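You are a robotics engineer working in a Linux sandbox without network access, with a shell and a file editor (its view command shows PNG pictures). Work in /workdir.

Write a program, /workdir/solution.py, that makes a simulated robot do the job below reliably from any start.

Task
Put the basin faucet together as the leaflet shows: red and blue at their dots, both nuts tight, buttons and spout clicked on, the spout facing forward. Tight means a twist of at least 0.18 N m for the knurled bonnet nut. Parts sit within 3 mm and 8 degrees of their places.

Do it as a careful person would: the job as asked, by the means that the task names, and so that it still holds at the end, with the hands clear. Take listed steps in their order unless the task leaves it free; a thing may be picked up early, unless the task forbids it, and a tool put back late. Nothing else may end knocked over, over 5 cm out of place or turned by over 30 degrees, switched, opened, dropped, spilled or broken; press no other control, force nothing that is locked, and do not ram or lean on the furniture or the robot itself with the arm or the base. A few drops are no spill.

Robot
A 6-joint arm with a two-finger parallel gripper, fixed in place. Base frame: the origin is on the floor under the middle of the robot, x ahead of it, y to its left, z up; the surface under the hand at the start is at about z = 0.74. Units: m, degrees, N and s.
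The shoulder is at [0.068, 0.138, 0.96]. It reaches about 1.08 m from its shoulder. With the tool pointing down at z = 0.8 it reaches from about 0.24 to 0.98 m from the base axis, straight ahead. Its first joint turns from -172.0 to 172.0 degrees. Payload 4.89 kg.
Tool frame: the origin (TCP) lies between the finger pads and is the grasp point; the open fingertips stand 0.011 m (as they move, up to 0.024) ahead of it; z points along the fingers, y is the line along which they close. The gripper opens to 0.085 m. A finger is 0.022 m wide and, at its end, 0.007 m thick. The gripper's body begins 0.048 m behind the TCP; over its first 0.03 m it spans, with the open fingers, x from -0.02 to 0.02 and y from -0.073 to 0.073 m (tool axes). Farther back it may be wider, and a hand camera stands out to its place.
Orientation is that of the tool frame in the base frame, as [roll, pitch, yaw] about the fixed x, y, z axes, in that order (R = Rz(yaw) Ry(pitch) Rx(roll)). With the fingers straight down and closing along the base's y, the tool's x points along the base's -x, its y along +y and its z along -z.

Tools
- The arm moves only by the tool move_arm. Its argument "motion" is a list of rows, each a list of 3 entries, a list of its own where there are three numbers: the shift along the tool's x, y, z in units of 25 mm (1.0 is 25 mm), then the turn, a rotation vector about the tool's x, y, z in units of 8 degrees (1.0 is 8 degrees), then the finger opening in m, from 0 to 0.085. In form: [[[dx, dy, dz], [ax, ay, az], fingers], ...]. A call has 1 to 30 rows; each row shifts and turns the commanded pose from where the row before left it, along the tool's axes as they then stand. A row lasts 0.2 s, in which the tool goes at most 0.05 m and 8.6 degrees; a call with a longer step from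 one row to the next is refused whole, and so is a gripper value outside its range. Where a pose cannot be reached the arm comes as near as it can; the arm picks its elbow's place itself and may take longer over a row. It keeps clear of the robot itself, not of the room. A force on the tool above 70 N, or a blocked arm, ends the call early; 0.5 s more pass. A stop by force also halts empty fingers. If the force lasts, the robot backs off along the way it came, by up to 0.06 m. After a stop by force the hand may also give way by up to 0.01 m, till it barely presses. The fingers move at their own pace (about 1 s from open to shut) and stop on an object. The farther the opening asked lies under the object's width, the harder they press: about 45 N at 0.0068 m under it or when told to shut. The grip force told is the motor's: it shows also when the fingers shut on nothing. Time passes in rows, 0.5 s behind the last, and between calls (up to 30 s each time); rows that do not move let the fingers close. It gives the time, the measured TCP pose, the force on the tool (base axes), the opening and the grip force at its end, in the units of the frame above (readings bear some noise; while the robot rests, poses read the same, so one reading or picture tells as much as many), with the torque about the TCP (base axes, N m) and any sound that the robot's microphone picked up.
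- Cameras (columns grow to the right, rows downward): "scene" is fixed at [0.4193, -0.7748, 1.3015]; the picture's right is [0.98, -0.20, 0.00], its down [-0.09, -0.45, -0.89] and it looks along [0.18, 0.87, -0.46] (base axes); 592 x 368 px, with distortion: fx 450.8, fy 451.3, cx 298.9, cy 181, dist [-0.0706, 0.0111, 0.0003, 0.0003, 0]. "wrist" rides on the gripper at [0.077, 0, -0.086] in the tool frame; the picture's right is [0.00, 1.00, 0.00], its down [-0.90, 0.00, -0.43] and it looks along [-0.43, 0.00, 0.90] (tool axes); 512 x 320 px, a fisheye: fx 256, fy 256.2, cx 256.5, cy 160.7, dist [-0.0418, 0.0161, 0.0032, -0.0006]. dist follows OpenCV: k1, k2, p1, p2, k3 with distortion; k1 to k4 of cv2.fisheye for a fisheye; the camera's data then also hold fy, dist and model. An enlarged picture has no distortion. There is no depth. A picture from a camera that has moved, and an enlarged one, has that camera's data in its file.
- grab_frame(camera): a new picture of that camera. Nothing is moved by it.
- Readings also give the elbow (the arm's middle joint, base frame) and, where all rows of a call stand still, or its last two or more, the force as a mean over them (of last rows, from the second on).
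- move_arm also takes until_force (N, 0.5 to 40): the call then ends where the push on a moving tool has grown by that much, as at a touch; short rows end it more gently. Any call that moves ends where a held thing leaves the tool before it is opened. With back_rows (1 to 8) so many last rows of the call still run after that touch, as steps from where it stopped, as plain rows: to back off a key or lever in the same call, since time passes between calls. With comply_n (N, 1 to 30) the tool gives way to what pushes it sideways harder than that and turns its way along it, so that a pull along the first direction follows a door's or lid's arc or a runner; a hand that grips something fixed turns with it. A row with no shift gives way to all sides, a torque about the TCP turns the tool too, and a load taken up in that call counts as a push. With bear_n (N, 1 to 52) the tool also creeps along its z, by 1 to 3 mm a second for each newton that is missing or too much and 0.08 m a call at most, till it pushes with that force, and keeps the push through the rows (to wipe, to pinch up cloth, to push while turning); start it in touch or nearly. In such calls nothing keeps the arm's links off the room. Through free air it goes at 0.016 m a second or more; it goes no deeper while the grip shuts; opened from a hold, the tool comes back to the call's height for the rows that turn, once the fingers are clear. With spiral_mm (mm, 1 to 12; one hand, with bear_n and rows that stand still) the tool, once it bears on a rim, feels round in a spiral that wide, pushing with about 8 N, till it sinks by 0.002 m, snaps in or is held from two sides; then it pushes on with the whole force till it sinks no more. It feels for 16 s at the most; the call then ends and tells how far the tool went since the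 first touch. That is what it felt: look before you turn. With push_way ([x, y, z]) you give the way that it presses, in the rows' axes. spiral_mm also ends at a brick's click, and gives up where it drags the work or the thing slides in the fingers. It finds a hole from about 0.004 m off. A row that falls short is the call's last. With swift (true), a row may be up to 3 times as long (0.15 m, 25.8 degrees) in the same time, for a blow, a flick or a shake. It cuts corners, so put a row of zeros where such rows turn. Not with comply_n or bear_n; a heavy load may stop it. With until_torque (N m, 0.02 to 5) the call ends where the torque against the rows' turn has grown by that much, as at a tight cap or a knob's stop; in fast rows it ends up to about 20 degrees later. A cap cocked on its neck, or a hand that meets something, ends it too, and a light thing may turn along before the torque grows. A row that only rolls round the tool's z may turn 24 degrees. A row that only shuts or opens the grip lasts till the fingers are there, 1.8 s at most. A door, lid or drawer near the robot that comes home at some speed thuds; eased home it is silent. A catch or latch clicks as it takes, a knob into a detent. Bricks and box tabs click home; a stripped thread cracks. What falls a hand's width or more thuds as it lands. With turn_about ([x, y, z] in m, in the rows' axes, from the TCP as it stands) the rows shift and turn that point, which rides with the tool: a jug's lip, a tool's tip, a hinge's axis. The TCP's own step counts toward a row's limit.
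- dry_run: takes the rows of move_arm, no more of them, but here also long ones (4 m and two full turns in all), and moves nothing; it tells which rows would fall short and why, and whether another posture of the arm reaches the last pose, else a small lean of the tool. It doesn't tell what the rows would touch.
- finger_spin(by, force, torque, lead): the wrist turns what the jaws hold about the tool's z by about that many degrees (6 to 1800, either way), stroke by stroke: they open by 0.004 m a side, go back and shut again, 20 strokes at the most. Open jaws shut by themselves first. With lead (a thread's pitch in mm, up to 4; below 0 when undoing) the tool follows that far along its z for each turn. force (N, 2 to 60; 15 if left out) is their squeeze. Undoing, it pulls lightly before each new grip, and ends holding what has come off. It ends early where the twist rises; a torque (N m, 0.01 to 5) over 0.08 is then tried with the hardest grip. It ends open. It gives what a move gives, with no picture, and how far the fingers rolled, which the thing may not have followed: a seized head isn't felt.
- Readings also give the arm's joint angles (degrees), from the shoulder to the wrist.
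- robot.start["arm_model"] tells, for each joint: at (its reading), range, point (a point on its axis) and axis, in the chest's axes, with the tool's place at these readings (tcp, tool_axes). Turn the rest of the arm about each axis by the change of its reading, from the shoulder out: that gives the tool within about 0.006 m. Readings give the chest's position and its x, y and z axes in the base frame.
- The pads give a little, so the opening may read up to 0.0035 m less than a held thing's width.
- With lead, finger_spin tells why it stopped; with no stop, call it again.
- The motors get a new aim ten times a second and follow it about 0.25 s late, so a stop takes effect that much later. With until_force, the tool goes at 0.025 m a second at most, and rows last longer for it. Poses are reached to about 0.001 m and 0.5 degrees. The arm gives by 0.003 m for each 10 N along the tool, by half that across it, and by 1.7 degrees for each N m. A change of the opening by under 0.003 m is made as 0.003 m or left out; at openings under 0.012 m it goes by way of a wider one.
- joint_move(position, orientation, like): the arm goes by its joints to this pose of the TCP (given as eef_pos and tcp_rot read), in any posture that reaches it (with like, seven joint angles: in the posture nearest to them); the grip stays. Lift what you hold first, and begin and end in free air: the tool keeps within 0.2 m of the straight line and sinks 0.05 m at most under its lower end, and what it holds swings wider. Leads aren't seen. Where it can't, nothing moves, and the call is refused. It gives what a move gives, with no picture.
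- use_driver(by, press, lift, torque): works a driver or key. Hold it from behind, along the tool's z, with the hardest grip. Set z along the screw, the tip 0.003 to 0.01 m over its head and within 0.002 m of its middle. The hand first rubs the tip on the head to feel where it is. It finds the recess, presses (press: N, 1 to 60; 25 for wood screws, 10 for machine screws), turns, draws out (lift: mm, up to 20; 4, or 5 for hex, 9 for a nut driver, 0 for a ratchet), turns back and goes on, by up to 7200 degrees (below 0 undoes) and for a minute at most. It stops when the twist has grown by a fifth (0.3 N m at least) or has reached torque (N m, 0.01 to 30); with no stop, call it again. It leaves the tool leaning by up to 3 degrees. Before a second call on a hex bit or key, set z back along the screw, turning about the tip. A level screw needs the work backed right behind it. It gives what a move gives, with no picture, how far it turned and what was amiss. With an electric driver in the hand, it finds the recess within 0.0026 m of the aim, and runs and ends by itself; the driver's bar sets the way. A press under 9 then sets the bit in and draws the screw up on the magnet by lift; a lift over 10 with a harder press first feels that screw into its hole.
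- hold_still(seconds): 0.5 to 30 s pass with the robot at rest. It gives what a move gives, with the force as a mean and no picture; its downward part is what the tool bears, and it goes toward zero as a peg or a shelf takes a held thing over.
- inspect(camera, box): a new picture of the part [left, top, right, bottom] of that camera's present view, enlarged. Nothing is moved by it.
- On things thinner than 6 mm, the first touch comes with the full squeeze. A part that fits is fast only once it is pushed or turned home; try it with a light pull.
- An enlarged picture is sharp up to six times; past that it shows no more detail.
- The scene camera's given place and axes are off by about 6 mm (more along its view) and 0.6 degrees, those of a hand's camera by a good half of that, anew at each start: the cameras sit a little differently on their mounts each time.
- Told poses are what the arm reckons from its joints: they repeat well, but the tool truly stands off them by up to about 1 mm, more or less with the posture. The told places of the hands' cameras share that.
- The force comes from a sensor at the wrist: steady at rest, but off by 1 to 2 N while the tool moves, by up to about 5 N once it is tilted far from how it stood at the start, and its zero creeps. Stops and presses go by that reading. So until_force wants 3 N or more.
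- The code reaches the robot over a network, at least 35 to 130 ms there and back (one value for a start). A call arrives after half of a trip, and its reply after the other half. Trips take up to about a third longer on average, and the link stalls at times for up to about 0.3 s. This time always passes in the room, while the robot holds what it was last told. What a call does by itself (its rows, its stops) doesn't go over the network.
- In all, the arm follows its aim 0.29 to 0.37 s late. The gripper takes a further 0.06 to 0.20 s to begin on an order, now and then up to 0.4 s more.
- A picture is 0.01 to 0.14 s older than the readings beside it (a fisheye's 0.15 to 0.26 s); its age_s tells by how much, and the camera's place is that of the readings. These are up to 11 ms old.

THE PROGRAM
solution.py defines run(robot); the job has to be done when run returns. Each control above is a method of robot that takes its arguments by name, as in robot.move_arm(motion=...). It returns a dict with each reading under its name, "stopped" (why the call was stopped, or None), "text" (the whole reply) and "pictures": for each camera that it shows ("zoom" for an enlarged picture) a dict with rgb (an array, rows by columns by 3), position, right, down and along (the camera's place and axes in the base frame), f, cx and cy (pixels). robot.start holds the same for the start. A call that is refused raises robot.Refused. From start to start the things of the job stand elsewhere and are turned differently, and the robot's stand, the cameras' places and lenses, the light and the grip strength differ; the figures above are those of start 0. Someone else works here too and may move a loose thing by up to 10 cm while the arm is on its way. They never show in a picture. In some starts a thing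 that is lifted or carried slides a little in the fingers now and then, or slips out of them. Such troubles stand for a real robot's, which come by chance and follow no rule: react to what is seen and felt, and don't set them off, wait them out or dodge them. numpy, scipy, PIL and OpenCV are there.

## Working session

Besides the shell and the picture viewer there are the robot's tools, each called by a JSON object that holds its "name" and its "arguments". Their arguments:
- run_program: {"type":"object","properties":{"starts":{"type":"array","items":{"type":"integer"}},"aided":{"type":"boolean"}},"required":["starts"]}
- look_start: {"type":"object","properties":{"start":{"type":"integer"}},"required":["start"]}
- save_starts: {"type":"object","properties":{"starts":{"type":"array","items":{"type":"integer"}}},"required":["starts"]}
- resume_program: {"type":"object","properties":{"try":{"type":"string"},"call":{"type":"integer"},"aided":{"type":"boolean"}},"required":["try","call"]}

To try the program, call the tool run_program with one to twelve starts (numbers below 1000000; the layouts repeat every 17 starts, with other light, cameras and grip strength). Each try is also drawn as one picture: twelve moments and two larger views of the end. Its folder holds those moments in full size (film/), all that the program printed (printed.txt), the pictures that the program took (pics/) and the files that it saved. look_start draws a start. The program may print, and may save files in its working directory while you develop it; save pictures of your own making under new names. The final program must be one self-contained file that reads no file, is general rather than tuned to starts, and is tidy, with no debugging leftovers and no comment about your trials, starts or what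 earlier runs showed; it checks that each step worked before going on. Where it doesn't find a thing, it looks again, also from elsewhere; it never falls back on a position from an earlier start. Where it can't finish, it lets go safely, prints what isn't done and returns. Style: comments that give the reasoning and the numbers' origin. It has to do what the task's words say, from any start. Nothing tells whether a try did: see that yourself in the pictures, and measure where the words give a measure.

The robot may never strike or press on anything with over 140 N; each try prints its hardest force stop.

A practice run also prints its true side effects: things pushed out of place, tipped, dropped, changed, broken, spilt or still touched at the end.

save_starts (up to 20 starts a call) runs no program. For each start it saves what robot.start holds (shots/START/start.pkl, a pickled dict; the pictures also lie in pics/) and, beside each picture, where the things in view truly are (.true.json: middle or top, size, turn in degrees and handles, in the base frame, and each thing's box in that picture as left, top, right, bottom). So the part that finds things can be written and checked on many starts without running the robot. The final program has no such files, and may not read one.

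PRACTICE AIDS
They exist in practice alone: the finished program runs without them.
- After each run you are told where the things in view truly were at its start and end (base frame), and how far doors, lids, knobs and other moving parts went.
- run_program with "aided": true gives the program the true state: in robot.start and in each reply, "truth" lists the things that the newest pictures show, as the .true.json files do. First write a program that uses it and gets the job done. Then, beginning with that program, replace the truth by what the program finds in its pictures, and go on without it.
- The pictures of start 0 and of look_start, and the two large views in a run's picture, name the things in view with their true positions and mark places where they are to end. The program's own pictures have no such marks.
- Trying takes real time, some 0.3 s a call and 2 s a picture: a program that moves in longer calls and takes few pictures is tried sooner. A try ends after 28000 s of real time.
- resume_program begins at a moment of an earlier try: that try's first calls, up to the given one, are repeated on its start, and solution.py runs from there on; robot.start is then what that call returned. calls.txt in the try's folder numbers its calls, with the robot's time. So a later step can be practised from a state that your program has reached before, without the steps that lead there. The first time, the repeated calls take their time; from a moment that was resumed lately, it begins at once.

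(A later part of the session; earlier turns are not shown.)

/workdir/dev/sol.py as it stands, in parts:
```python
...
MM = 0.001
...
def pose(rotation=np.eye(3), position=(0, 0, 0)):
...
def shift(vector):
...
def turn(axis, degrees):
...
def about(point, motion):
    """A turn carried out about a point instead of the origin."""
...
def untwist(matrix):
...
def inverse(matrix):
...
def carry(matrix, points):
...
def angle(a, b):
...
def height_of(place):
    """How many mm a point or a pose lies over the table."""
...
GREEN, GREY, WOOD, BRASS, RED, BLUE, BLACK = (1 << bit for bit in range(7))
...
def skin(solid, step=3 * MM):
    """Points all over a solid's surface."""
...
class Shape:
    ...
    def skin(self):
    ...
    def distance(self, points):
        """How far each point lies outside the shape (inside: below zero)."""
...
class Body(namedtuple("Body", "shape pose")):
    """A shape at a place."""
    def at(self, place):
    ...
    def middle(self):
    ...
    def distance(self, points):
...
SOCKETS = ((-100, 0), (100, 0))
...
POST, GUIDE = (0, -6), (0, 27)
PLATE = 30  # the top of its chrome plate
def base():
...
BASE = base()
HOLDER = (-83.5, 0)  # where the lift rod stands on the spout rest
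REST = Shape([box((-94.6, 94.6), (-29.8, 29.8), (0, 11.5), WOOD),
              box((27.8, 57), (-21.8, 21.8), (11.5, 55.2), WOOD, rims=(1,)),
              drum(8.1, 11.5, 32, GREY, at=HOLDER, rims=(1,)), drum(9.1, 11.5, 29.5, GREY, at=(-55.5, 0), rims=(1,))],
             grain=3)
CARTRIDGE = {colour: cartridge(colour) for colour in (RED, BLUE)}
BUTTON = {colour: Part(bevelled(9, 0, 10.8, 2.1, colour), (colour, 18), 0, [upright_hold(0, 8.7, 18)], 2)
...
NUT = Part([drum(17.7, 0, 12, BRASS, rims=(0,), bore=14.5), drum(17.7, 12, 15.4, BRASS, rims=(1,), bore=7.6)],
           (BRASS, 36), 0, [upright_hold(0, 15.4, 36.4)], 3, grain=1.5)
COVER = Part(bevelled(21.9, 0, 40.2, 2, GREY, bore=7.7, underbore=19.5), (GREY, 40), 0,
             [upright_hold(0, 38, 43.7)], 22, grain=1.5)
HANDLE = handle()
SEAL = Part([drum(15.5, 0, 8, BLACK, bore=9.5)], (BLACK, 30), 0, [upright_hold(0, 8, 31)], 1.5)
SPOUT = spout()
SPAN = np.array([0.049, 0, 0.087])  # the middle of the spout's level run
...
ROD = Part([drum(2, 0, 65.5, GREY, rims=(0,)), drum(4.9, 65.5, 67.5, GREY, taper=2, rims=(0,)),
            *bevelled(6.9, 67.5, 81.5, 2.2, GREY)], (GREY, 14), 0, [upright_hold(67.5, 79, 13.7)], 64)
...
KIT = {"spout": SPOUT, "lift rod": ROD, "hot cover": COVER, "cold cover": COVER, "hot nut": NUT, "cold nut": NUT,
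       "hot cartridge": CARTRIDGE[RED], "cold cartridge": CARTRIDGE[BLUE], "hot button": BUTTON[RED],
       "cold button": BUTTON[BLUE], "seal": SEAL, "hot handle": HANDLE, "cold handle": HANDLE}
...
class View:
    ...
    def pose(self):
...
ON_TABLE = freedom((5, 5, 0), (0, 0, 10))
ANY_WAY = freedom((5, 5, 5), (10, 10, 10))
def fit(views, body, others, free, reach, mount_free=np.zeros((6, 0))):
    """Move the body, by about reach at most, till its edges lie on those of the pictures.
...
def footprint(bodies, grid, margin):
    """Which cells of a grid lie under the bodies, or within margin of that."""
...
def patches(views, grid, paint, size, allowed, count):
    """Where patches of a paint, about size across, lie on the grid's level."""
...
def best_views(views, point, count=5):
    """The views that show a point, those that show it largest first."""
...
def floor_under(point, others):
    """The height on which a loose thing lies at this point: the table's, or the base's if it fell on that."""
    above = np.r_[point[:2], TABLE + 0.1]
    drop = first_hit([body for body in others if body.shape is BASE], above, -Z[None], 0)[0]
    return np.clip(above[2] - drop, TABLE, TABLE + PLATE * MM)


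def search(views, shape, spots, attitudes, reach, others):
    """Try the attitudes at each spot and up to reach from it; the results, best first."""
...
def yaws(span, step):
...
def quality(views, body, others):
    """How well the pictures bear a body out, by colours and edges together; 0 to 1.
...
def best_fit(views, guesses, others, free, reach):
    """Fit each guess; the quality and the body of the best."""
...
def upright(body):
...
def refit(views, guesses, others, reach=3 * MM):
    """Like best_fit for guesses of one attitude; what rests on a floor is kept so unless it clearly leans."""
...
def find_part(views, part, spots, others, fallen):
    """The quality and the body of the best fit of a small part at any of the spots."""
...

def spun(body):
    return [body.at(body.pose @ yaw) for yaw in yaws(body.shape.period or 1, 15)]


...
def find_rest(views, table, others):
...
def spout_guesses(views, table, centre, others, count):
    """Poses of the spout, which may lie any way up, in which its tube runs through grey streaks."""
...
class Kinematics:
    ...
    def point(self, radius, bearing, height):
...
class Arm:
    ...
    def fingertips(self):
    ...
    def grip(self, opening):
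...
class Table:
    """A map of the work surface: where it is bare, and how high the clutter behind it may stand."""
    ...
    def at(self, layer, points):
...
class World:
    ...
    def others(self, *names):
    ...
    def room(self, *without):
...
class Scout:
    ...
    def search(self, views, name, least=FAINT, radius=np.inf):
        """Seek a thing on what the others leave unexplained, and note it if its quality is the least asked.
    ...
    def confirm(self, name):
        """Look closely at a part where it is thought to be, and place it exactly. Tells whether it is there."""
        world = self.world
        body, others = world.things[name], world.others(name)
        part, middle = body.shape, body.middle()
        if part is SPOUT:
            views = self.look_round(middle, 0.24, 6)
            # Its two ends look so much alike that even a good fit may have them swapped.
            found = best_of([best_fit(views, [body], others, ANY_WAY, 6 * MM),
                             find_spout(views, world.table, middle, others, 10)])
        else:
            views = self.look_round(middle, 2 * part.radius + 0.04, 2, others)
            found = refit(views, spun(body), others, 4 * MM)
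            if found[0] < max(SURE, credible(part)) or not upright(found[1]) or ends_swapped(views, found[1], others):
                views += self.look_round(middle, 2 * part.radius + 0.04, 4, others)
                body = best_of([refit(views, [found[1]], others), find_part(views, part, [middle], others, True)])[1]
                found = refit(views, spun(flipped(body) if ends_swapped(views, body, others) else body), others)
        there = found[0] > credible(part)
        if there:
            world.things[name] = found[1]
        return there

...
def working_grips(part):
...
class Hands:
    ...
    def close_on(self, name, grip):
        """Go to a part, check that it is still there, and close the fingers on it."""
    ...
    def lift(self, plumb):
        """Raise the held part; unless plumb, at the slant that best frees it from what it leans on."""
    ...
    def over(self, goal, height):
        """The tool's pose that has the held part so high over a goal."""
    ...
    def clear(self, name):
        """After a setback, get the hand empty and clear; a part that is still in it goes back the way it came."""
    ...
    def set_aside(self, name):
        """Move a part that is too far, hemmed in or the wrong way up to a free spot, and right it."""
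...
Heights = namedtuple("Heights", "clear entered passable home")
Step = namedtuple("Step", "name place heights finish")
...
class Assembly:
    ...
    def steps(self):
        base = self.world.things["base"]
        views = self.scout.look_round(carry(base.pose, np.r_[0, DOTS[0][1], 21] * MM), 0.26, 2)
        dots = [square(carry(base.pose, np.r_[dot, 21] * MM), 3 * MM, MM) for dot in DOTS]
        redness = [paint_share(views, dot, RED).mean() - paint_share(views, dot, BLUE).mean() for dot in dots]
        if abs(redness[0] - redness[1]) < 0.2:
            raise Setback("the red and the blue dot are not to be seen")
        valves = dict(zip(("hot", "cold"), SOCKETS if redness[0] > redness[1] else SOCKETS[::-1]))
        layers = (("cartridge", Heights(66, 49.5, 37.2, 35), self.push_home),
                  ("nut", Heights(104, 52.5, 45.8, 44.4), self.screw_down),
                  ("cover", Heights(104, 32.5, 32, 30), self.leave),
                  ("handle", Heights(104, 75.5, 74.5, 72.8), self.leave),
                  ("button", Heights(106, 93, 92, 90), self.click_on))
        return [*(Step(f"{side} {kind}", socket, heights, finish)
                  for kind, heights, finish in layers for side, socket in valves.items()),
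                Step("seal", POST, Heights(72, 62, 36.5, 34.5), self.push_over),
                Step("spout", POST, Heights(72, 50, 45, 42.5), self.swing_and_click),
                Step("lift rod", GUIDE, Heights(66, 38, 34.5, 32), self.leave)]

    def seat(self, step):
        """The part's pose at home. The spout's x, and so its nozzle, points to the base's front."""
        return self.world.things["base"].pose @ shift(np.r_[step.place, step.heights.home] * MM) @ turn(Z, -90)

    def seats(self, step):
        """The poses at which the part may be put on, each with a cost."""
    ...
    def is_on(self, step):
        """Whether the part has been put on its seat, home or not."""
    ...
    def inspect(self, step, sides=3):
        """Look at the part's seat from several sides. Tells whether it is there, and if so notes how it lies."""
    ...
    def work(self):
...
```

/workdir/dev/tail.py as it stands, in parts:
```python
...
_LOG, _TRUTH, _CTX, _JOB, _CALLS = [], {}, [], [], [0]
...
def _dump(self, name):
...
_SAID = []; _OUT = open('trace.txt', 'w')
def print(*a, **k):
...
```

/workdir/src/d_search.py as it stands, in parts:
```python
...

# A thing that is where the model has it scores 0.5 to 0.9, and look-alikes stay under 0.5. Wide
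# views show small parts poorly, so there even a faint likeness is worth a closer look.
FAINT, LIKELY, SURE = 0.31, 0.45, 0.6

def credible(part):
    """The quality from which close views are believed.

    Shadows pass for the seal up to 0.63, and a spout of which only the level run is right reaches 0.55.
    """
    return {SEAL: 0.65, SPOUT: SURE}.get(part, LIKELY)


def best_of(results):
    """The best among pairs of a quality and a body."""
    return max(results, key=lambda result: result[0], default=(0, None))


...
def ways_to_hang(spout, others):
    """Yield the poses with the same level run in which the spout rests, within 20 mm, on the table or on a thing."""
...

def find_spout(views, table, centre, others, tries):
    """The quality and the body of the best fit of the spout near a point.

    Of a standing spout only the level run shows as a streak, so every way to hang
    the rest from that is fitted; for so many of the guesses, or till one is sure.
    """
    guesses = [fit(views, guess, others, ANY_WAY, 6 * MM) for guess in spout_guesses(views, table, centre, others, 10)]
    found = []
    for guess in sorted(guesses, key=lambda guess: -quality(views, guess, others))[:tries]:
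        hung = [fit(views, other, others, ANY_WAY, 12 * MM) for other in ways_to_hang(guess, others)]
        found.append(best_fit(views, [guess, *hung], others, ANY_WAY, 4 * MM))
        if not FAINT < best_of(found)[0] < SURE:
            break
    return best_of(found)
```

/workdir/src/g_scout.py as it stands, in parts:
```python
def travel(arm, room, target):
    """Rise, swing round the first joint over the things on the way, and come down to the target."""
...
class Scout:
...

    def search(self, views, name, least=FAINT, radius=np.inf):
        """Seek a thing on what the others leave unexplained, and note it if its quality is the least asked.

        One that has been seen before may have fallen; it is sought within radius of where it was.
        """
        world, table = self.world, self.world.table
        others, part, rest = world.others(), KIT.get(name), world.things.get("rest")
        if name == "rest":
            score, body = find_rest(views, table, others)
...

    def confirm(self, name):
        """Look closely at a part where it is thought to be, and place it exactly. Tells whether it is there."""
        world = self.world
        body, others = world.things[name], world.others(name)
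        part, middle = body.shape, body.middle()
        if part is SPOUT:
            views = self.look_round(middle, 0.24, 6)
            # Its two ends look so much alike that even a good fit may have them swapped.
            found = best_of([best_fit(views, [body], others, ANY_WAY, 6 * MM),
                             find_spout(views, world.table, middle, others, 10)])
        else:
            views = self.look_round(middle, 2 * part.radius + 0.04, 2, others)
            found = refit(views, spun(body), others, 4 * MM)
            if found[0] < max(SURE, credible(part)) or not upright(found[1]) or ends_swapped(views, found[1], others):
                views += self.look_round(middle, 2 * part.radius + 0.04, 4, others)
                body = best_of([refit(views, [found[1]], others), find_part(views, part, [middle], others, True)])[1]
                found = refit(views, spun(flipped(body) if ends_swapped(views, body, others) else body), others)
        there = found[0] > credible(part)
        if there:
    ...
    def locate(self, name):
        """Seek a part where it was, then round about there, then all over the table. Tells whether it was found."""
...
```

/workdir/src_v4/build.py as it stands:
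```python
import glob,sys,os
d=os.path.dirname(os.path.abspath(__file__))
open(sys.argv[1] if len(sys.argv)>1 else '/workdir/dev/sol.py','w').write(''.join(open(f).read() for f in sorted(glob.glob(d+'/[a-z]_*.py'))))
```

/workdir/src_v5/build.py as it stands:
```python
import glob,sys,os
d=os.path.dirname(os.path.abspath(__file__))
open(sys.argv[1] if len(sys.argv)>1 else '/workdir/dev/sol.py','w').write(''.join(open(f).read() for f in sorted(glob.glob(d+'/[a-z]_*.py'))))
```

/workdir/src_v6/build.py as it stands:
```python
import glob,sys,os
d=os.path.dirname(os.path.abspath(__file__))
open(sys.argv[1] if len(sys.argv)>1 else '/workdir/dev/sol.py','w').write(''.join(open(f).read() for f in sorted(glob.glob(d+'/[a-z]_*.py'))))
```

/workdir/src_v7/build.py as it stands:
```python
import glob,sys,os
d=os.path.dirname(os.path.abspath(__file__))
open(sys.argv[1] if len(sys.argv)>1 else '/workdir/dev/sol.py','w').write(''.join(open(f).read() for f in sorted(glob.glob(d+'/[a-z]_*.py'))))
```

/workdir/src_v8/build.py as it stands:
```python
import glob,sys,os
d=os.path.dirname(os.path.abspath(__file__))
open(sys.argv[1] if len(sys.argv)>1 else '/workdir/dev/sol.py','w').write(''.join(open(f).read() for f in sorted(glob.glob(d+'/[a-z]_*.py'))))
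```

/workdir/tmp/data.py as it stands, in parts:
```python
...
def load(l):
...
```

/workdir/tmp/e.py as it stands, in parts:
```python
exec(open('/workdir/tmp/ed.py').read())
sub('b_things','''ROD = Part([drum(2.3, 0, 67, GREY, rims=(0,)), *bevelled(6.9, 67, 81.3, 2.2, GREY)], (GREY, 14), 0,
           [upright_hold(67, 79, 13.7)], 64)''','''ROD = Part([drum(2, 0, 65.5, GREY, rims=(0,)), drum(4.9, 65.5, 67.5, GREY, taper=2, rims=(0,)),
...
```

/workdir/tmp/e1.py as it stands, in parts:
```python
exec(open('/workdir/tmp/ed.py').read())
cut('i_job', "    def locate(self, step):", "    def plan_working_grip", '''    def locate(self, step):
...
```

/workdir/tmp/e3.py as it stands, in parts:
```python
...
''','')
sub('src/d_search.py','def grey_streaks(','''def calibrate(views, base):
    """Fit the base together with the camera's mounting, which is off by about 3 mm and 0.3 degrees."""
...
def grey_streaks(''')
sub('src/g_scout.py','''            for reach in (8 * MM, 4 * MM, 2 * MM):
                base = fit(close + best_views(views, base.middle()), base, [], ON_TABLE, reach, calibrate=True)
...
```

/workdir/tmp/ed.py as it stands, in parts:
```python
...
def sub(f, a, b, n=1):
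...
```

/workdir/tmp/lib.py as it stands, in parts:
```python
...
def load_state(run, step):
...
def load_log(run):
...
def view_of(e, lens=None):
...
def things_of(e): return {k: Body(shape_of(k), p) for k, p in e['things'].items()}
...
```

```bash
cd /workdir; cat > tmp/a.py <<'E'
exec(open('/workdir/tmp/lib.py').read())
import time
grp,T=pickle.load(open('/workdir/tmp/sp/064_start309_0.pkl','rb')); table=Table.__new__(Table); table.__dict__=T
th=things_of(grp[0]); centre=th.pop('spout').middle(); others=list(th.values()); views=[view_of(e) for e in grp]
true=load_state('065_start309','open').world.things['spout']; true=fit(views,true,others,ANY_WAY,4*MM)
def off(b): return np.array([(np.linalg.norm(carry(b.pose,SPAN)-carry(true.pose,SPAN))*1e3), angle(b.pose[:3,0],true.pose[:3,0]), angle(b.pose[:3,2],true.pose[:3,2])]).round().astype(int)
rng=np.random.default_rng(1)
for i in range(8):
    c=centre+(i>0)*rng.normal(0,0.01,3)
    if i not in (0,5,6): continue
    G=[fit(views,g,others,ANY_WAY,6*MM) for g in spout_guesses(views,table,c,others,10)]
    G.sort(key=lambda g:-quality(views,g,others))
    for g in G[:5]:
        out=f"{i} {off(g)} {untwist(inverse(true.pose)@g.pose@about(SPAN,turn(Z,180*(off(g)[1]>90))))[3:]*57}"
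        for pitch in (0,-12,12):
            H=[g.at(g.pose@about(SPAN,turn(Z,f)@turn(X,s)@turn(Y,pitch))) for f in (0,180) for s in range(0,360,10)]
            H=[h for h in H if off(h)[1]<60 and angle(h.pose[:3,1],true.pose[:3,1])<25]
            F=[fit(views,h,others,ANY_WAY,12*MM) for h in H]
            F2=[fit(views,h,others,ANY_WAY,12*MM) for h in F]
            out+=f" | {best_fit(views,F,others,ANY_WAY,4*MM)[0]:.2f} {best_fit(views,F2,others,ANY_WAY,4*MM)[0]:.2f}"
        print(out,flush=True)
E
timeout 550 python3 tmp/a.py
```

```text
0 [11 14 51] [-49.19 -14.11  -4.18] | 0.31 0.73 | 0.00 0.00 | 0.51 0.73
0 [ 5  5 53] [-52.34  -2.6   -4.95] | 0.73 0.73 | 0.06 0.09 | 0.65 0.73
0 [14 18 59] [-55.34 -18.51  -1.43] | 0.08 0.28 | 0.00 0.00 | 0.30 0.64
0 [ 11 160  43] [-37.92 -20.43  -0.41] | 0.27 0.42 | 0.00 0.00 | 0.73 0.73
0 [ 6 10 37] [-35.35  -9.53  -3.37] | 0.54 0.73 | 0.08 0.04 | 0.73 0.73
5 [ 9  8 47] [-46.92  -2.59  -7.64] | 0.29 0.29 | 0.00 0.00 | 0.72 0.73
5 [11 15 52] [-49.98 -14.59  -3.6 ] | 0.29 0.71 | 0.00 0.00 | 0.67 0.73
5 [13 17 59] [-56.13 -17.16   0.52] | 0.33 0.73 | 0.00 0.00 | 0.34 0.50
5 [ 13 156  52] [-45.87 -24.69  -0.5 ] | 0.00 0.00 | 0.00 0.00 | 0.48 0.73
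5 [ 8 13 41] [-38.94 -12.22  -3.66] | 0.44 0.73 | 0.01 0.00 | 0.73 0.73
6 [10 10 57] [-56.    -9.95  -1.85] | 0.73 0.73 | 0.08 0.08 | 0.58 0.56
6 [ 4  8 45] [-44.95  -0.13  -8.  ] | 0.73 0.73 | 0.05 0.08 | 0.73 0.73
6 [  9 158  52] [-46.27 -22.43  -1.58] | 0.00 0.00 | 0.00 0.00 | 0.73 0.73
6 [ 9 15 51] [-48.74 -14.78  -3.48] | 0.22 0.33 | 0.00 0.00 | 0.73 0.73
6 [16 17 59] [-55.75 -17.39  -3.2 ] | 0.00 0.10 | 0.00 0.00 | 0.27 0.29
```

```bash
cd /workdir; python3 - <<'E'
s=open('src/d_search.py').read()
i=s.index('def find_spout')
s=s[:i]+'''def find_spout(views, table, centre, others, tries):
    """The quality and the body of the best fit of the spout near a point.

    Of a standing spout only the level run shows as a streak, so every way to hang the rest
    from that is fitted: for so many of the guesses, or till the result is sure or hopeless.
    """
    guesses = [fit(views, guess, others, ANY_WAY, 6 * MM) for guess in spout_guesses(views, table, centre, others, 10)]
    found = []
    for guess in sorted(guesses, key=lambda guess: -quality(views, guess, others))[:tries]:
        hung = ways_to_hang(guess, others)
        # The streak bends at its ends, so the run may be 20 degrees off; that takes two fits to mend.
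        for _ in range(2):
            hung = [fit(views, body, others, ANY_WAY, 12 * MM) for body in hung]
            found.append(best_fit(views, [guess, *hung], others, ANY_WAY, 4 * MM))
            found.append(best_fit(views, [found[-1][1]], others, ANY_WAY, 4 * MM))
            if not FAINT < best_of(found)[0] < SURE:
                return best_of(found)
    return best_of(found)
'''
open('src/d_search.py','w').write(s)
E
cat > tmp/a.py <<'E'
os_=__import__('os'); os_.environ['OMP_NUM_THREADS']='1'; os_.environ['OPENBLAS_NUM_THREADS']='1'
exec(open('/workdir/tmp/lib.py').read())
import time
grp,T=pickle.load(open('/workdir/tmp/sp/064_start309_0.pkl','rb')); table=Table.__new__(Table); table.__dict__=T
th=things_of(grp[0]); centre=th.pop('spout').middle(); others=list(th.values()); views=[view_of(e) for e in grp]
tc=np.array(grp[-1]['truth']['faucet spout'][0]['centre'])
rng=np.random.default_rng(1)
for i in range(12):
    c=centre+(i>0)*rng.normal(0,0.01,3)
    if i%2!=int(sys.argv[1]): continue
    t=time.time(); r=find_spout(views,table,c,others,10)
    print(i,f"{r[0]:.2f}/{np.linalg.norm(carry(r[1].pose, np.array([0.0485, 0, 0.052]))-tc)*1e3:.0f} {time.time()-t:.0f}s",flush=True)
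E
python3 src/build.py; (NB=1 timeout 550 python3 tmp/a.py 0 & NB=1 timeout 550 python3 tmp/a.py 1; wait)
```

```text
1 0.73/1 39s
0 0.73/1 79s
2 0.73/1 42s
3 0.73/1 116s
4 0.73/1 44s
6 0.73/1 43s
5 0.73/1 155s
8 0.73/1 115s
7 0.73/1 40s
9 0.73/1 42s
10 0.73/1 79s
11 0.73/1 111s
```

```bash
cd /workdir; cat > dev/absent.py <<'E'
# inspect for the NEXT part on the last views of the previous one (it is absent then)
os_=__import__('os'); os_.environ['OMP_NUM_THREADS']='1'; os_.environ['OPENBLAS_NUM_THREADS']='1'
exec(open('/workdir/tmp/lib.py').read())
import glob
H={"cartridge": Heights(66, 49.5, 37.2, 35),"nut": Heights(104, 52.5, 45.8, 44.4),"cover": Heights(104, 32.5, 32, 30),"handle": Heights(104, 75.5, 74.5, 72.8),"button": Heights(106, 93, 92, 90),"seal":Heights(72, 62, 36.5, 34.5),"rod":Heights(66, 38, 34.5, 32)}
credible=lambda p:-1
pairs=[(f'{s} {a}',f'{s} {b}') for a,b in (('cartridge','nut'),('nut','cover'),('cover','handle'),('handle','button')) for s in ('hot',)]+[('spout','lift rod')]
for d in sorted(glob.glob('/workdir/runs/04[25]*'))[int(sys.argv[1])::2]:
    run=d.split('/')[-1]; L=load_log(run); j=load_state(run,'hot cartridge'); out=[]
    for prev,name in pairs:
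        r=[]
        for src in (prev,name):
            idx=[i for i,e in enumerate(L) if e['ctx'] and e['ctx'][-1].startswith('inspect:'+src)][-3:]
            if not idx: continue
            th=things_of(L[idx[0]]); j.world.things=th
            if prev not in th: continue
            place=GUIDE if name=='lift rod' else SOCKETS[int(carry(inverse(th['base'].pose),th[prev].middle())[0]>0)]
            st=Step(name,place,H[name.split()[-1]],None); V=[view_of(L[i]) for i in idx]; j.scout.look_round=lambda *a: V
            j.inspect(st); r.append(f"{quality(V,th[name],j.world.others(name)):.2f}"+('*' if j.is_on(st) else ' '))
        out.append(name[4:]+' '+'/'.join(r))
    print(run,' | '.join(out),flush=True); del L
E
sleep 1; (NB=1 timeout 560 python3 dev/absent.py 0 & NB=1 timeout 560 python3 dev/absent.py 1; wait)
```

```text
042_start207 nut 0.46 /0.84* | cover 0.38 /0.80* | handle 0.36 /0.76* | button 0.11 /0.87* |  rod 0.63 /0.84*
042_start208 nut 0.46 /0.86* | cover 0.41 /0.79* | handle 0.40 /0.77* | button 0.11 /0.90* |  rod 0.53 /0.86*
042_start213 nut 0.38 /0.83* | cover 0.36 /0.75* | handle 0.41 /0.75* | button 0.10*/0.86* |  rod 0.47 /0.80*
042_start214 nut 0.39 /0.80* | cover 0.45 /0.80* | handle 0.39 /0.75* | button 0.11 /0.84* |  rod 0.53 /0.83*
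042_start215 nut 0.44*/0.75* | cover 0.39 /0.79* | handle 0.37 /0.77* | button 0.10 /0.88* |  rod 0.51 /0.82*
042_start216 nut 0.38 /0.78* | cover 0.35 /0.71* | handle 0.34 /0.72* | button 0.10*/0.80* |  rod 0.49 /0.81*
042_start217 nut 0.40 /0.84* | cover 0.40 /0.74* | handle 0.38 /0.77* | button 0.10*/0.90* |  rod 0.53 /0.88*
042_start218 nut 0.46 /0.82* | cover 0.38 /0.73* | handle 0.37*/0.73* | button 0.11 /0.85* |  rod 0.51 /0.80*
045_start236 nut 0.41 /0.79* | cover 0.35 /0.72* | handle 0.33 /0.74* | button 0.13 /0.88* |  rod 0.48 /0.83*
045_start237 nut 0.47 /0.81* | cover 0.43 /0.73* | handle 0.42 /0.75* | button 0.10 /0.80* |  rod 0.45 /0.83*
045_start238 nut 0.47 /0.85* | cover 0.40 /0.78* | handle 0.39*/0.78* | button 0.11 /0.85* |  rod 
045_start240 nut 0.45 /0.87* | cover 0.39 /0.85* | handle 0.35 /0.77* | button 0.10 /0.88* |  rod 0.55 /0.84*
045_start243 nut 0.44 /0.83* | cover 0.45 /0.77* | handle 0.40 /0.77* | button 0.11 /0.82* |  rod 0.49 /0.83*
045_start244 nut 0.45 /0.83* | cover 0.36 /0.81* | handle 0.36 /0.76* | button 0.10 /0.87* |  rod 0.49 /0.80*
045_start245 nut 0.42 /0.86* | cover 0.40 /0.79* | handle 0.37 /0.77* | button 0.11 /0.88* |  rod 0.62 /0.84*
045_start257 nut 0.44 /0.86* | cover 0.40 /0.85* | handle 0.35 /0.76* | button 0.10 /0.91* |  rod 0.56 /0.83*
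```

```bash
cd /workdir; python3 - <<'E'
import glob,re,collections
for kind in ('inspect','confirm'):
  D=collections.defaultdict(list)
  for f in glob.glob('runs/04[2568]*/trace.txt')+glob.glob('runs/0[56]*/trace.txt'):
    cur=[]
    for l in open(f):
        m=re.search(r'fit (inspect|refit) \(([\d.]+)',l)
        if m: cur.append(float(m[2]))
        m=re.search(r' (inspect|confirm):([a-z ]+).* -> (True|False)',l)
        if m:
            if m[1]==kind and cur: D[m[2].split()[-1]].append(round(max(cur) if kind=='inspect' else cur[-1],2))
            cur=[]
  for k,v in D.items(): v.sort(); print(kind,k,len(v),v[:14],v[len(v)//2])
E
```

```text
inspect cartridge 56 [0.56, 0.63, 0.63, 0.64, 0.64, 0.64, 0.64, 0.64, 0.64, 0.65, 0.65, 0.65, 0.65, 0.65] 0.67
inspect nut 57 [0.75, 0.78, 0.78, 0.79, 0.79, 0.8, 0.8, 0.8, 0.8, 0.8, 0.81, 0.81, 0.81, 0.81] 0.83
inspect cover 60 [0.66, 0.68, 0.7, 0.7, 0.7, 0.71, 0.71, 0.72, 0.72, 0.73, 0.73, 0.74, 0.74, 0.74] 0.78
inspect handle 56 [0.71, 0.71, 0.72, 0.72, 0.72, 0.73, 0.73, 0.73, 0.73, 0.73, 0.73, 0.73, 0.74, 0.74] 0.75
inspect button 112 [0.77, 0.79, 0.8, 0.8, 0.8, 0.8, 0.8, 0.8, 0.8, 0.81, 0.81, 0.81, 0.81, 0.81] 0.86
inspect seal 137 [0.27, 0.32, 0.33, 0.33, 0.34, 0.34, 0.34, 0.34, 0.34, 0.35, 0.35, 0.36, 0.36, 0.36] 0.8
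inspect spout 51 [0.44, 0.47, 0.52, 0.7, 0.72, 0.74, 0.75, 0.75, 0.75, 0.75, 0.75, 0.76, 0.76, 0.76] 0.77
inspect rod 25 [0.8, 0.8, 0.8, 0.8, 0.8, 0.81, 0.81, 0.82, 0.82, 0.82, 0.82, 0.82, 0.82, 0.82] 0.82
confirm cartridge 79 [0.71, 0.73, 0.73, 0.73, 0.74, 0.74, 0.74, 0.74, 0.74, 0.75, 0.75, 0.76, 0.76, 0.76] 0.79
confirm nut 72 [0.02, 0.02, 0.03, 0.17, 0.24, 0.7, 0.72, 0.72, 0.75, 0.75, 0.76, 0.76, 0.77, 0.78] 0.87
confirm cover 85 [0.16, 0.7, 0.71, 0.71, 0.71, 0.72, 0.72, 0.73, 0.73, 0.73, 0.74, 0.75, 0.75, 0.75] 0.8
confirm handle 79 [0.02, 0.16, 0.2, 0.68, 0.68, 0.68, 0.69, 0.69, 0.69, 0.69, 0.7, 0.7, 0.7, 0.7] 0.72
confirm button 65 [0.02, 0.02, 0.7, 0.71, 0.71, 0.71, 0.74, 0.74, 0.76, 0.76, 0.76, 0.76, 0.76, 0.76] 0.81
confirm seal 295 [0.01, 0.01, 0.01, 0.02, 0.02, 0.03, 0.07, 0.1, 0.11, 0.13, 0.17, 0.23, 0.24, 0.25] 0.53
confirm rod 25 [0.75, 0.76, 0.76, 0.76, 0.77, 0.77, 0.78, 0.78, 0.78, 0.78, 0.79, 0.79, 0.79, 0.8] 0.79
```

```bash
cd /workdir; cat > tmp/a.py <<'E'
exec(open('/workdir/tmp/lib.py').read())
import glob
credible=lambda p:-1
for d in sorted(glob.glob('/workdir/runs/04[25]*')):
    run=d.split('/')[-1]; L=load_log(run); j=load_state(run,'hot cartridge'); out=[]
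    idx=[i for i,e in enumerate(L) if e['ctx']==['find_base:']][-7:]
    th=dict(j.world.things)
    for s in SOCKETS:
        j.world.things=dict(th); name='hot cartridge'
        st=Step(name,s,Heights(66, 49.5, 37.2, 35),None); V=[view_of(L[i],j.scout.lens) for i in idx[::3]]; j.scout.look_round=lambda *a: V
        j.inspect(st); print(f"{quality(V,j.world.things[name],j.world.others(name)):.2f}"+('*' if j.is_on(st) else ' '),end=' ')
E
python3 tmp/a.py
```

```text
0.32* 0.37* 0.38* 0.37* 0.27* 0.31* 0.30* 0.36* 0.26* 0.34* 0.30* 0.35* 0.32  0.36* 0.37* 0.38  0.34  0.39* 0.32* 0.45* 0.39  0.32  0.39  0.43  0.37* 0.48* 0.35  0.34  0.38  0.45  0.35* 0.40  
```

```bash
cd /workdir; python3 - <<'E'
exec(open('/workdir/tmp/ed.py').read())
s=open('src/d_search.py').read()
i=s.index('def credible'); k=s.index('def best_of')
s=s[:i]+'''def credible(part, seated=False):
    """The quality from which close views are believed: midway between that of the part and of its look-alikes.

    Shadows look like the seal, a level run alone like the spout, and what stands at a seat like what goes on it.
    """
    if seated:
        return {NUT: 0.6, SEAL: 0.65, SPOUT: 0.6, ROD: 0.7}.get(part, 0.53)
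    return {SEAL: 0.65, SPOUT: 0.6}.get(part, LIKELY)


'''+s[k:]
open('src/d_search.py','w').write(s)
sub('d_search','''# A thing that is where the model has it scores 0.5 to 0.9, and look-alikes stay under 0.5. Wide
''','''# A thing that is where the model has it scores 0.5 to 0.9, and most look-alikes under 0.45. Wide
''')
sub('i_job','there = found[0] > credible(part)','there = found[0] > credible(part, seated=True)')
E
grep -h -B4 "slipped out" runs/0[345]*/trace.txt | grep -E "close_on:|feel|left the|check_held:" | cut -c1-110 | head -60
```

```text
 355.1 #168 p49  feel:7 -> False tip 6.1 F[-0.1  0.1  0.7] w0.054 g0.0  
 357.4 #169 p49 close_on:hot nut ->  [ 0.32  0.   26.2 ] axis[  0.    0.  -57.3] <nut [385.26 523.49   7.7 ] u
            !! move_arm None stopped in row 12: the held thing left the tool; the commanded pose is now the me
1476.5 #778 p230 feel:4,0.002 -> True held@[-2.02 32.84 46.39] F[-0.5  2.4  1.9] w0.0136 g46.2  in row 2: the 
            !! move_arm None stopped in row 10: the held thing left the tool; the commanded pose is now the me
 286.8 #132 p37  feel:7 -> False tip 38.7 F[-0.2 -0.8  0.4] w0.0272 g0.1  
 289.1 #133 p37 close_on:cold cartridge ->  [-0.36  0.   62.2 ] axis[  0.    0.  -57.3] <cartridge [ 38.93 676
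            !! move_arm None stopped in row 10: the held thing left the tool; the commanded pose is now the me
 774.6 #273 p68  feel:7 -> False tip 26.5 F[-0.5  0.   0.8] w0.0621 g0.0  
 776.8 #274 p68 close_on:cold cover ->  [ 0.52  0.   44.9 ] axis[  0.    0.  -57.3] <cover [-57.38 609.63  20.
            !! move_arm None stopped in row 12: the held thing left the tool; the commanded pose is now the me
 758.4 #262 p66  feel:7 -> False tip 24.7 F[-0.6 -0.8 -0.2] w0.0619 g0.0  
 760.8 #263 p66 close_on:cold cover ->  [-0.18  0.   43.1 ] axis[  0.    0.  -57.3] <cover [565.47 187.75  20.
 764.2 #264 p66 feel:14 -> False held@[  19.19 -152.95   49.4 ] F[-0.4 -0.7 -1.1] w0.0427 g28.6  
            !! move_arm None stopped in row 4: the held thing left the tool; the commanded pose is now the mea
 307.0 #141 p42  feel:7 -> False tip 40.0 F[-0.5 -0.4  0.4] w0.0268 g0.2  
 308.6 #142 p42 close_on:hot cartridge ->  [ 0.22  0.   63.7 ] axis[  0.    0.  -57.3] <cartridge [713.16 134.
 312.1 #143 p42 feel:14 -> False held@[ 237.08 -134.58   49.2 ] F[ 0.  -0.2 -0.2] w0.0088 g26.6  
            !! move_arm None stopped in row 6: the held thing left the tool; the commanded pose is now the mea
 822.0 #285 p70  feel:7 -> False tip 26.2 F[-0.7 -0.6  1.1] w0.0624 g0.0  
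 824.3 #286 p70 close_on:cold cover ->  [ 0.31  0.   44.4 ] axis[  0.    0.  -57.3] <cover [ 837.13 -281.24   
 827.8 #287 p70 feel:14 -> False held@[517.19  81.67  49.3 ] F[-0.4 -1.3 -0.3] w0.0435 g26.4  
            !! move_arm thud stopped in row 19: the held thing left the tool; the commanded pose is now the me
 181.6 #91 p30  feel:7 -> False tip 38.8 F[-0.4  0.3  1.1] w0.0276 g0.0  
 183.1 #92 p30 close_on:hot cartridge ->  [-0.28  0.   62.4 ] axis[  0.    0.  -57.3] <cartridge [511.33 659.0
 186.4 #93 p30 feel:14 -> False held@[62.75 63.53 49.7 ] F[-0.2 -0.3 -0.9] w0.0091 g32.6  
            !! move_arm None stopped in row 4: the held thing left the tool; the commanded pose is now the mea
 183.3 #94 p31  feel:7 -> False tip 40.1 F[-0.6  0.2  0.5] w0.0275 g0.1  
 184.8 #95 p31 close_on:hot cartridge ->  [-0.81  0.   63.8 ] axis[  0.    0.  -57.3] <cartridge [609.32 510.9
 188.1 #96 p31 feel:14 -> False held@[ 260.44 -188.73   50.  ] F[-0.3  0.  -0.6] w0.0088 g27.2  
            !! move_arm thud stopped in row 14: the held thing left the tool; the commanded pose is now the me
 824.1 #320 p82   feel:7 -> False tip 10.1 F[-0.2 -0.5  0.6] w0.0619 g0.1  
 826.3 #321 p82  close_on:cold cover ->  [ 2.47 -0.   28.52] axis[ -7.48   0.   -56.81] <cover [744.56 635.01 
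 830.4 #322 p82  feel:14 -> False held@[177.31  72.87  50.4 ] F[-0.1 -0.7  0. ] w0.0433 g28.7  
            !! move_arm thud stopped in row 14: the held thing left the tool; the commanded pose is now the me
1467.1 #618 p151  feel:7 -> False tip 61.3 F[-0.3 -0.6  0.6] w0.0487 g0.2  
1468.5 #619 p151 close_on:seal ->  [-0.05  0.   25.78] axis[  0.    0.  -57.3] <seal [553.81 595.33  61.33] up
            !! move_arm None stopped in row 3: the held thing left the tool; the commanded pose is now the mea
1506.2 #636 p155   feel:7 -> False tip 59.4 F[-0.9 -0.2  1. ] w0.0491 g0.0  
1508.6 #637 p155  close_on:seal ->  [ 0.21  0.   24.05] axis[  0.    0.  -57.3] <seal [553.48 595.04  61.1 ] u
            !! move_arm None stopped in row 4: the held thing left the tool; the commanded pose is now the mea
1405.3 #572 p139   feel:7 -> False tip 57.7 F[1.  0.9 0.4] w0.0491 g0.1  
1407.4 #573 p139  close_on:seal ->  [ 6.4  -0.   26.85] axis[ -7.48   0.   -56.81] <seal [449.92 669.58  58.73
            !! move_arm None stopped in row 4: the held thing left the tool; the commanded pose is now the mea
1343.9 #512 p122   feel:7 -> False tip 16.0 F[-0.3  0.2  0.2] w0.0409 g0.1  
1346.2 #513 p122  close_on:spout ->  [48.44 -0.   12.55] axis[-56.81   0.     7.48] <spout [358.43 696.32  19.
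            !! move_arm None stopped in row 13: the held thing left the tool; the commanded pose is now the me
 765.3 #277 p68  feel:7 -> False tip 26.3 F[-0.1  0.1 -0.8] w0.062 g0.1  
 767.4 #278 p68 close_on:cold cover ->  [-0.18  0.   44.8 ] axis[  0.    0.  -57.3] <cover [382.83 518.13  20.
 770.6 #279 p68 feel:14 -> False held@[  96.34 -173.26   49.5 ] F[ 0.1 -0.1 -1.5] w0.0431 g28.2  
            !! move_arm None stopped in row 4: the held thing left the tool; the commanded pose is now the mea
1236.6 #505 p123   feel:7 -> False tip 4.9 F[ 0.4  0.1 -1. ] w0.036 g0.0  
1238.6 #506 p123  close_on:cold button ->  [ 6.75  0.   26.95] axis[ -7.48   0.   -56.81] <button [538.32 793.
1242.2 #507 p123  feel:14 -> False held@[283.18  82.79  49.91] F[ 0.4  0.8 -2.1] w0.018 g31.6  
            !! move_arm None stopped in row 8: the held thing left the tool; the commanded pose is now the mea
 705.2 #255 p64  feel:7 -> False tip 26.6 F[-0.1  0.3  0.6] w0.0619 g0.1  
 707.4 #256 p64 close_on:cold cover ->  [ 0.37  0.   45.1 ] axis[  0.    0.  -57.3] <cover [882.37 316.14  20.
 710.6 #257 p64 feel:14 -> False held@[138.96 176.42  48.6 ] F[-0.2 -0.2 -0.4] w0.0437 g43.9  
            !! move_arm None stopped in row 5: the held thing left the tool; the commanded pose is now the mea
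 185.9 #85 p28  feel:7 -> False tip 3.1 F[-0.8  0.1  0.6] w0.0493 g0.1  
```

```bash
cd /workdir; cat dev/x_drop.py; echo ------; cat dev/x_slip.py; grep -h "====" runs/045_start244/trace.txt runs/042_start214/trace.txt
```

```text
def _HOOK(j):
    arm, w, h = j.arm, j.world, j.hands
    rnd = np.random.default_rng(int(abs(arm.robot.start['pictures']['wrist']['cx']*1e3)))
    steps = {s.name: s for s in j.steps()}
    for name in _DROPS:
        print(f"==== {name} #{_CALLS[0]}"); _dump(j, name)
        part = KIT[name]
        try:
            j.scout.locate(name)
            plan = upright(w.things[name]) and h.plan(name, working_grips(part), j.seats(steps[name]))
            if not plan: print('skip', name); continue
            h.close_on(name, plan.grip); h.lift(True)
            spot = w.free_spot(name, arm.tool[:3, 3])
            b = arm.kinematics.polar(spot)[1]
            travel(arm, w.room(), shift(spot + rnd.uniform(0.07, 0.13) * Z) @ tool_attitude(b + rnd.uniform(-60, 60), -rnd.uniform(20, 55)))
            arm.held = None; arm.grip(plan.grip.opening)
        except Setback as e:
            print('prep failed', name, e)
        w.last_seen[name] = arm.fingertips(); log = []
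        for k in range(6):
            try:
                h.clear(name)
                j.scout.locate(name); log.append(f"{w.things[name].pose[2,2]:.1f}")
                print('truth', [(t.get('turn'), t.get('size'), {k: v for k, v in t.items() if k not in ('name','centre','turn','size','box')}) for n, L in _TRUTH.items() for t in L if np.linalg.norm(w.things[name].middle() - t['centre']) < 0.02])
                if upright(w.things[name]) and h.plan(name, working_grips(part), j.seats(steps[name])): log.append('ok'); break
                if part is ROD and h.plan(name, other_grips(part, [w.things[name].pose, j.seat(steps[name])]), j.seats(steps[name])): j.mount(steps[name]); log.append('ok'); break
                h.set_aside(name)
            except Setback as e:
                print('setback', name, e); log.append(str(e)[:14]); w.last_seen[name] = arm.fingertips()
                if 'nowhere' in str(e): break
        print('The', name, *log)
_DROPS = ['hot cartridge', 'hot nut', 'cold nut', 'hot cover', 'hot handle', 'cold handle', 'hot button', 'cold button', 'seal', 'lift rod']
------
def _HOOK(j):
    arm, w, h = j.arm, j.world, j.hands
    steps = {s.name: s for s in j.steps()}
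    lift = h.lift; armed = []
    def slip(plumb):
        lift(plumb)
        if armed:
            armed.pop(); arm.held = None; arm.grip(arm.width + 0.006)
            raise Setback("TEST slip")
    h.lift = slip
    for name in _DROPS:
        armed[:] = [1]
        try:
            if name == 'spout':
                print(f"==== {name} #{_CALLS[0]}"); _dump(j, name)
                for k in range(4):
                    try: h.clear(name); j.scout.locate(name); h.set_aside(name); j.scout.locate(name); break
                    except Setback as e: print('The spout:', e); w.last_seen[name] = arm.fingertips()
            else: j.mount(steps[name])
        except Setback as e: print('The', name, 'FAILED')
    _SAID[:] = [s[4:].replace(': ', ':')[:34] for s in _SAID if 'TEST' not in s]
_DROPS = ['hot cartridge', 'cold cartridge', 'spout', 'lift rod']
==== hot cartridge #81 cpu 104
==== cold cartridge #121 cpu 113
==== hot nut #164 cpu 122
==== cold nut #193 cpu 130
==== hot cover #222 cpu 139
==== cold cover #251 cpu 145
==== hot handle #280 cpu 152
==== cold handle #327 cpu 169
==== hot button #356 cpu 183
==== cold button #400 cpu 192
==== seal #444 cpu 199
==== spout #493 cpu 224
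==== lift rod #574 cpu 284
==== hot cartridge #75 cpu 90
==== cold cartridge #112 cpu 97
==== hot nut #152 cpu 104
==== cold nut #181 cpu 112
==== hot cover #210 cpu 120
==== cold cover #239 cpu 126
==== hot handle #287 cpu 134
==== cold handle #316 cpu 144
==== hot button #344 cpu 156
==== cold button #390 cpu 163
==== seal #439 cpu 169
==== spout #489 cpu 192
==== lift rod #568 cpu 249
```

```bash
cd /workdir; cp -r src src_v9; python3 - <<'E'
exec(open('/workdir/tmp/ed.py').read())
s=open('src/g_scout.py').read()
i=s.index('    def search(self, views, name'); k=s.index('    def confirm')
s=s[:i]+'''    def likely_spots(self, views, name, radius):
        """Patches of a part's paint that the other things leave unexplained."""
        world, table, part = self.world, self.world.table, KIT[name]
        reach = np.linalg.norm((table.grid - world.kinematics.shoulder)[..., :2], axis=-1)
        near = np.linalg.norm((table.grid - world.last_seen.get(name, table.grid))[..., :2], axis=-1) < radius
        free = near & table.top & (reach < 1.15) & ~footprint(world.others(name), table.grid, 0.002)
        spots = patches(views, table.grid + min(1.5 * part.middle[2], 0.04) * Z, part.mark, part.size, free, 4)
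        if name in world.last_seen:
            # Fallen, it lies lower and its chrome may mirror anything.
            paint = GREY | WOOD | BRASS | BLACK if part.mark == GREY else part.mark
            low = patches(views, table.grid + part.size / 3 * Z, paint, part.size, free, 4)
            spots += [spot for spot in low if all(np.linalg.norm((spot - other)[:2]) > 0.01 for other in spots)]
            near &= ~footprint(world.others(name, "base", "rest"), table.grid, 0)
            for stand in (body for body in world.others() if body.shape in DECKS):
                spots += patches(views, table.grid + (DECKS[stand.shape] + part.size / 4) * Z, part.mark, part.size,
                                 near & footprint([stand], table.grid, 0), 4)
        return spots

    def search(self, views, name, least=FAINT, radius=np.inf):
        """Seek a thing in these views, and note it if its quality is the least asked.

        One that has been seen before may have fallen; it is sought within radius of where it was.
        """
        world, table, fallen = self.world, self.world.table, name in self.world.last_seen
        others, part, rest = world.others(), KIT.get(name), world.things.get("rest")
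        if name == "rest":
            found = [find_rest(views, table, others)]
        elif part is SPOUT:
            found = [find_spout(views, table, world.last_seen[name], others, 1)]
        else:
            found = [find_part(views, part, self.likely_spots(views, name, radius), others, fallen)]
        if part is ROD and rest:
            found.append(refit(views, [Body(ROD, rest.pose @ shift(np.r_[HOLDER, 12] * MM))], others))
        if part in (COVER, HANDLE) and fallen and best_of(found)[0] < SURE:
            found.append(find_on_plate(views, part, world.things["base"], others))
        score, body = best_of(found)
        if score > least:
            world.things[name] = body
        return score

'''+s[k:]
open('src/g_scout.py','w').write(s)
sub('b_things','''CARTRIDGE = {colour''','''DECKS = {BASE: PLATE * MM, REST: 11.5 * MM}  # how high a part lies that has fallen on these
CARTRIDGE = {colour''')
sub('d_search','''    """The height on which a loose thing lies at this point: the table's, or the base's if it fell on that."""''','''    """The height on which a loose thing lies at this point: the table's, unless it fell on the base or the rest."""''')
sub('d_search','if body.shape is BASE], above','if body.shape in DECKS], above')
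sub('d_search','''def spun(body):''','''def find_on_plate(views, part, base, others):
    """Chrome shows on the chrome plate by its edges alone, so the part is fitted wherever it could stand there."""
    found = []
    for x, y, yaw in itertools.product(range(-128, 129, 8), range(-29, 36, 8), yaws(part.period or 1, 22.5)):
        guess = Body(part, base.pose @ shift(np.r_[x, y, PLATE] * MM) @ yaw)
        if min(other.distance(guess.skin()[::5]).min() for other in others) > -4 * MM:
            found.append(best_fit(best_views(views, guess.middle(), 3), [guess], others, ON_TABLE, 6 * MM))
    return best_of(found)


def spun(body):''')
sub('i_job','''        layers = (("cartridge"''','''        self.pair_up(base.pose[:3, 0] * valves["hot"][0])
        layers = (("cartridge"''')
sub('i_job','''    def seat(self, step):''','''    def pair_up(self, hot_side):
        """Of two like parts each valve gets the one on its side, so that none is carried across the work."""
        things = self.world.things
        for hot, cold in ((f"hot {kind}", f"cold {kind}") for kind in ("nut", "cover", "handle")):
            if hot in things and cold in things and (things[hot].middle() - things[cold].middle()) @ hot_side < 0:
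                things[hot], things[cold] = things[cold], things[hot]

    def seat(self, step):''')
E
cat > dev/x_deck.py <<'E'
def _HOOK(j):
    arm, w, h = j.arm, j.world, j.hands
    rnd = np.random.default_rng(int(abs(arm.robot.start['pictures']['wrist']['cx']*1e3)))
    steps = {s.name: s for s in j.steps()}
    for name in _DROPS:
        print(f"==== {name} #{_CALLS[0]} cpu {time.process_time():.0f}"); _dump(j, name)
        part = KIT[name]; base = w.things['base']
        try:
            j.scout.locate(name)
            plan = upright(w.things[name]) and h.plan(name, working_grips(part), j.seats(steps[name]))
            if not plan: print('skip', name); continue
            h.close_on(name, plan.grip); h.lift(True)
            at = np.r_[rnd.uniform(-150, 150), rnd.uniform(-45, 45), 110]
            travel(arm, w.room(), h.over(pose(plan.goal[:3, :3], carry(base.pose, at * MM)), 0))
            arm.held = None; arm.grip(plan.grip.opening)
        except Setback as e:
            print('prep failed', name, e); at = np.zeros(3)
        w.last_seen[name] = arm.fingertips(); log = [str(at[:2].astype(int))]
        for k in range(5):
            try:
                h.clear(name)
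                if not j.scout.locate(name): log.append('LOST'); break
                b = w.things[name]; log.append(f"{b.pose[2,2]:.1f}h{height_of(b.middle()):.0f}")
                if k and upright(b) and h.plan(name, working_grips(part), j.seats(steps[name])): log.append('ok'); break
                h.set_aside(name)
            except Setback as e:
                print('setback', name, e); log.append(str(e)[4:18]); w.last_seen[name] = arm.fingertips()
                if 'no way' in str(e): break
        h.clear(name)
        print('The', name, *log)
    _SAID[:] = [s[4:] for s in _SAID]
_DROPS = ['hot cover', 'hot handle', 'hot nut', 'hot cartridge', 'hot button', 'cold cover', 'cold handle']
E
awk 'length>120 {print FILENAME": "FNR": "length}' src/[a-z]_*.py; dev/mk.sh dev/x_deck.py
```

```text
2136 dev/sol.py
```

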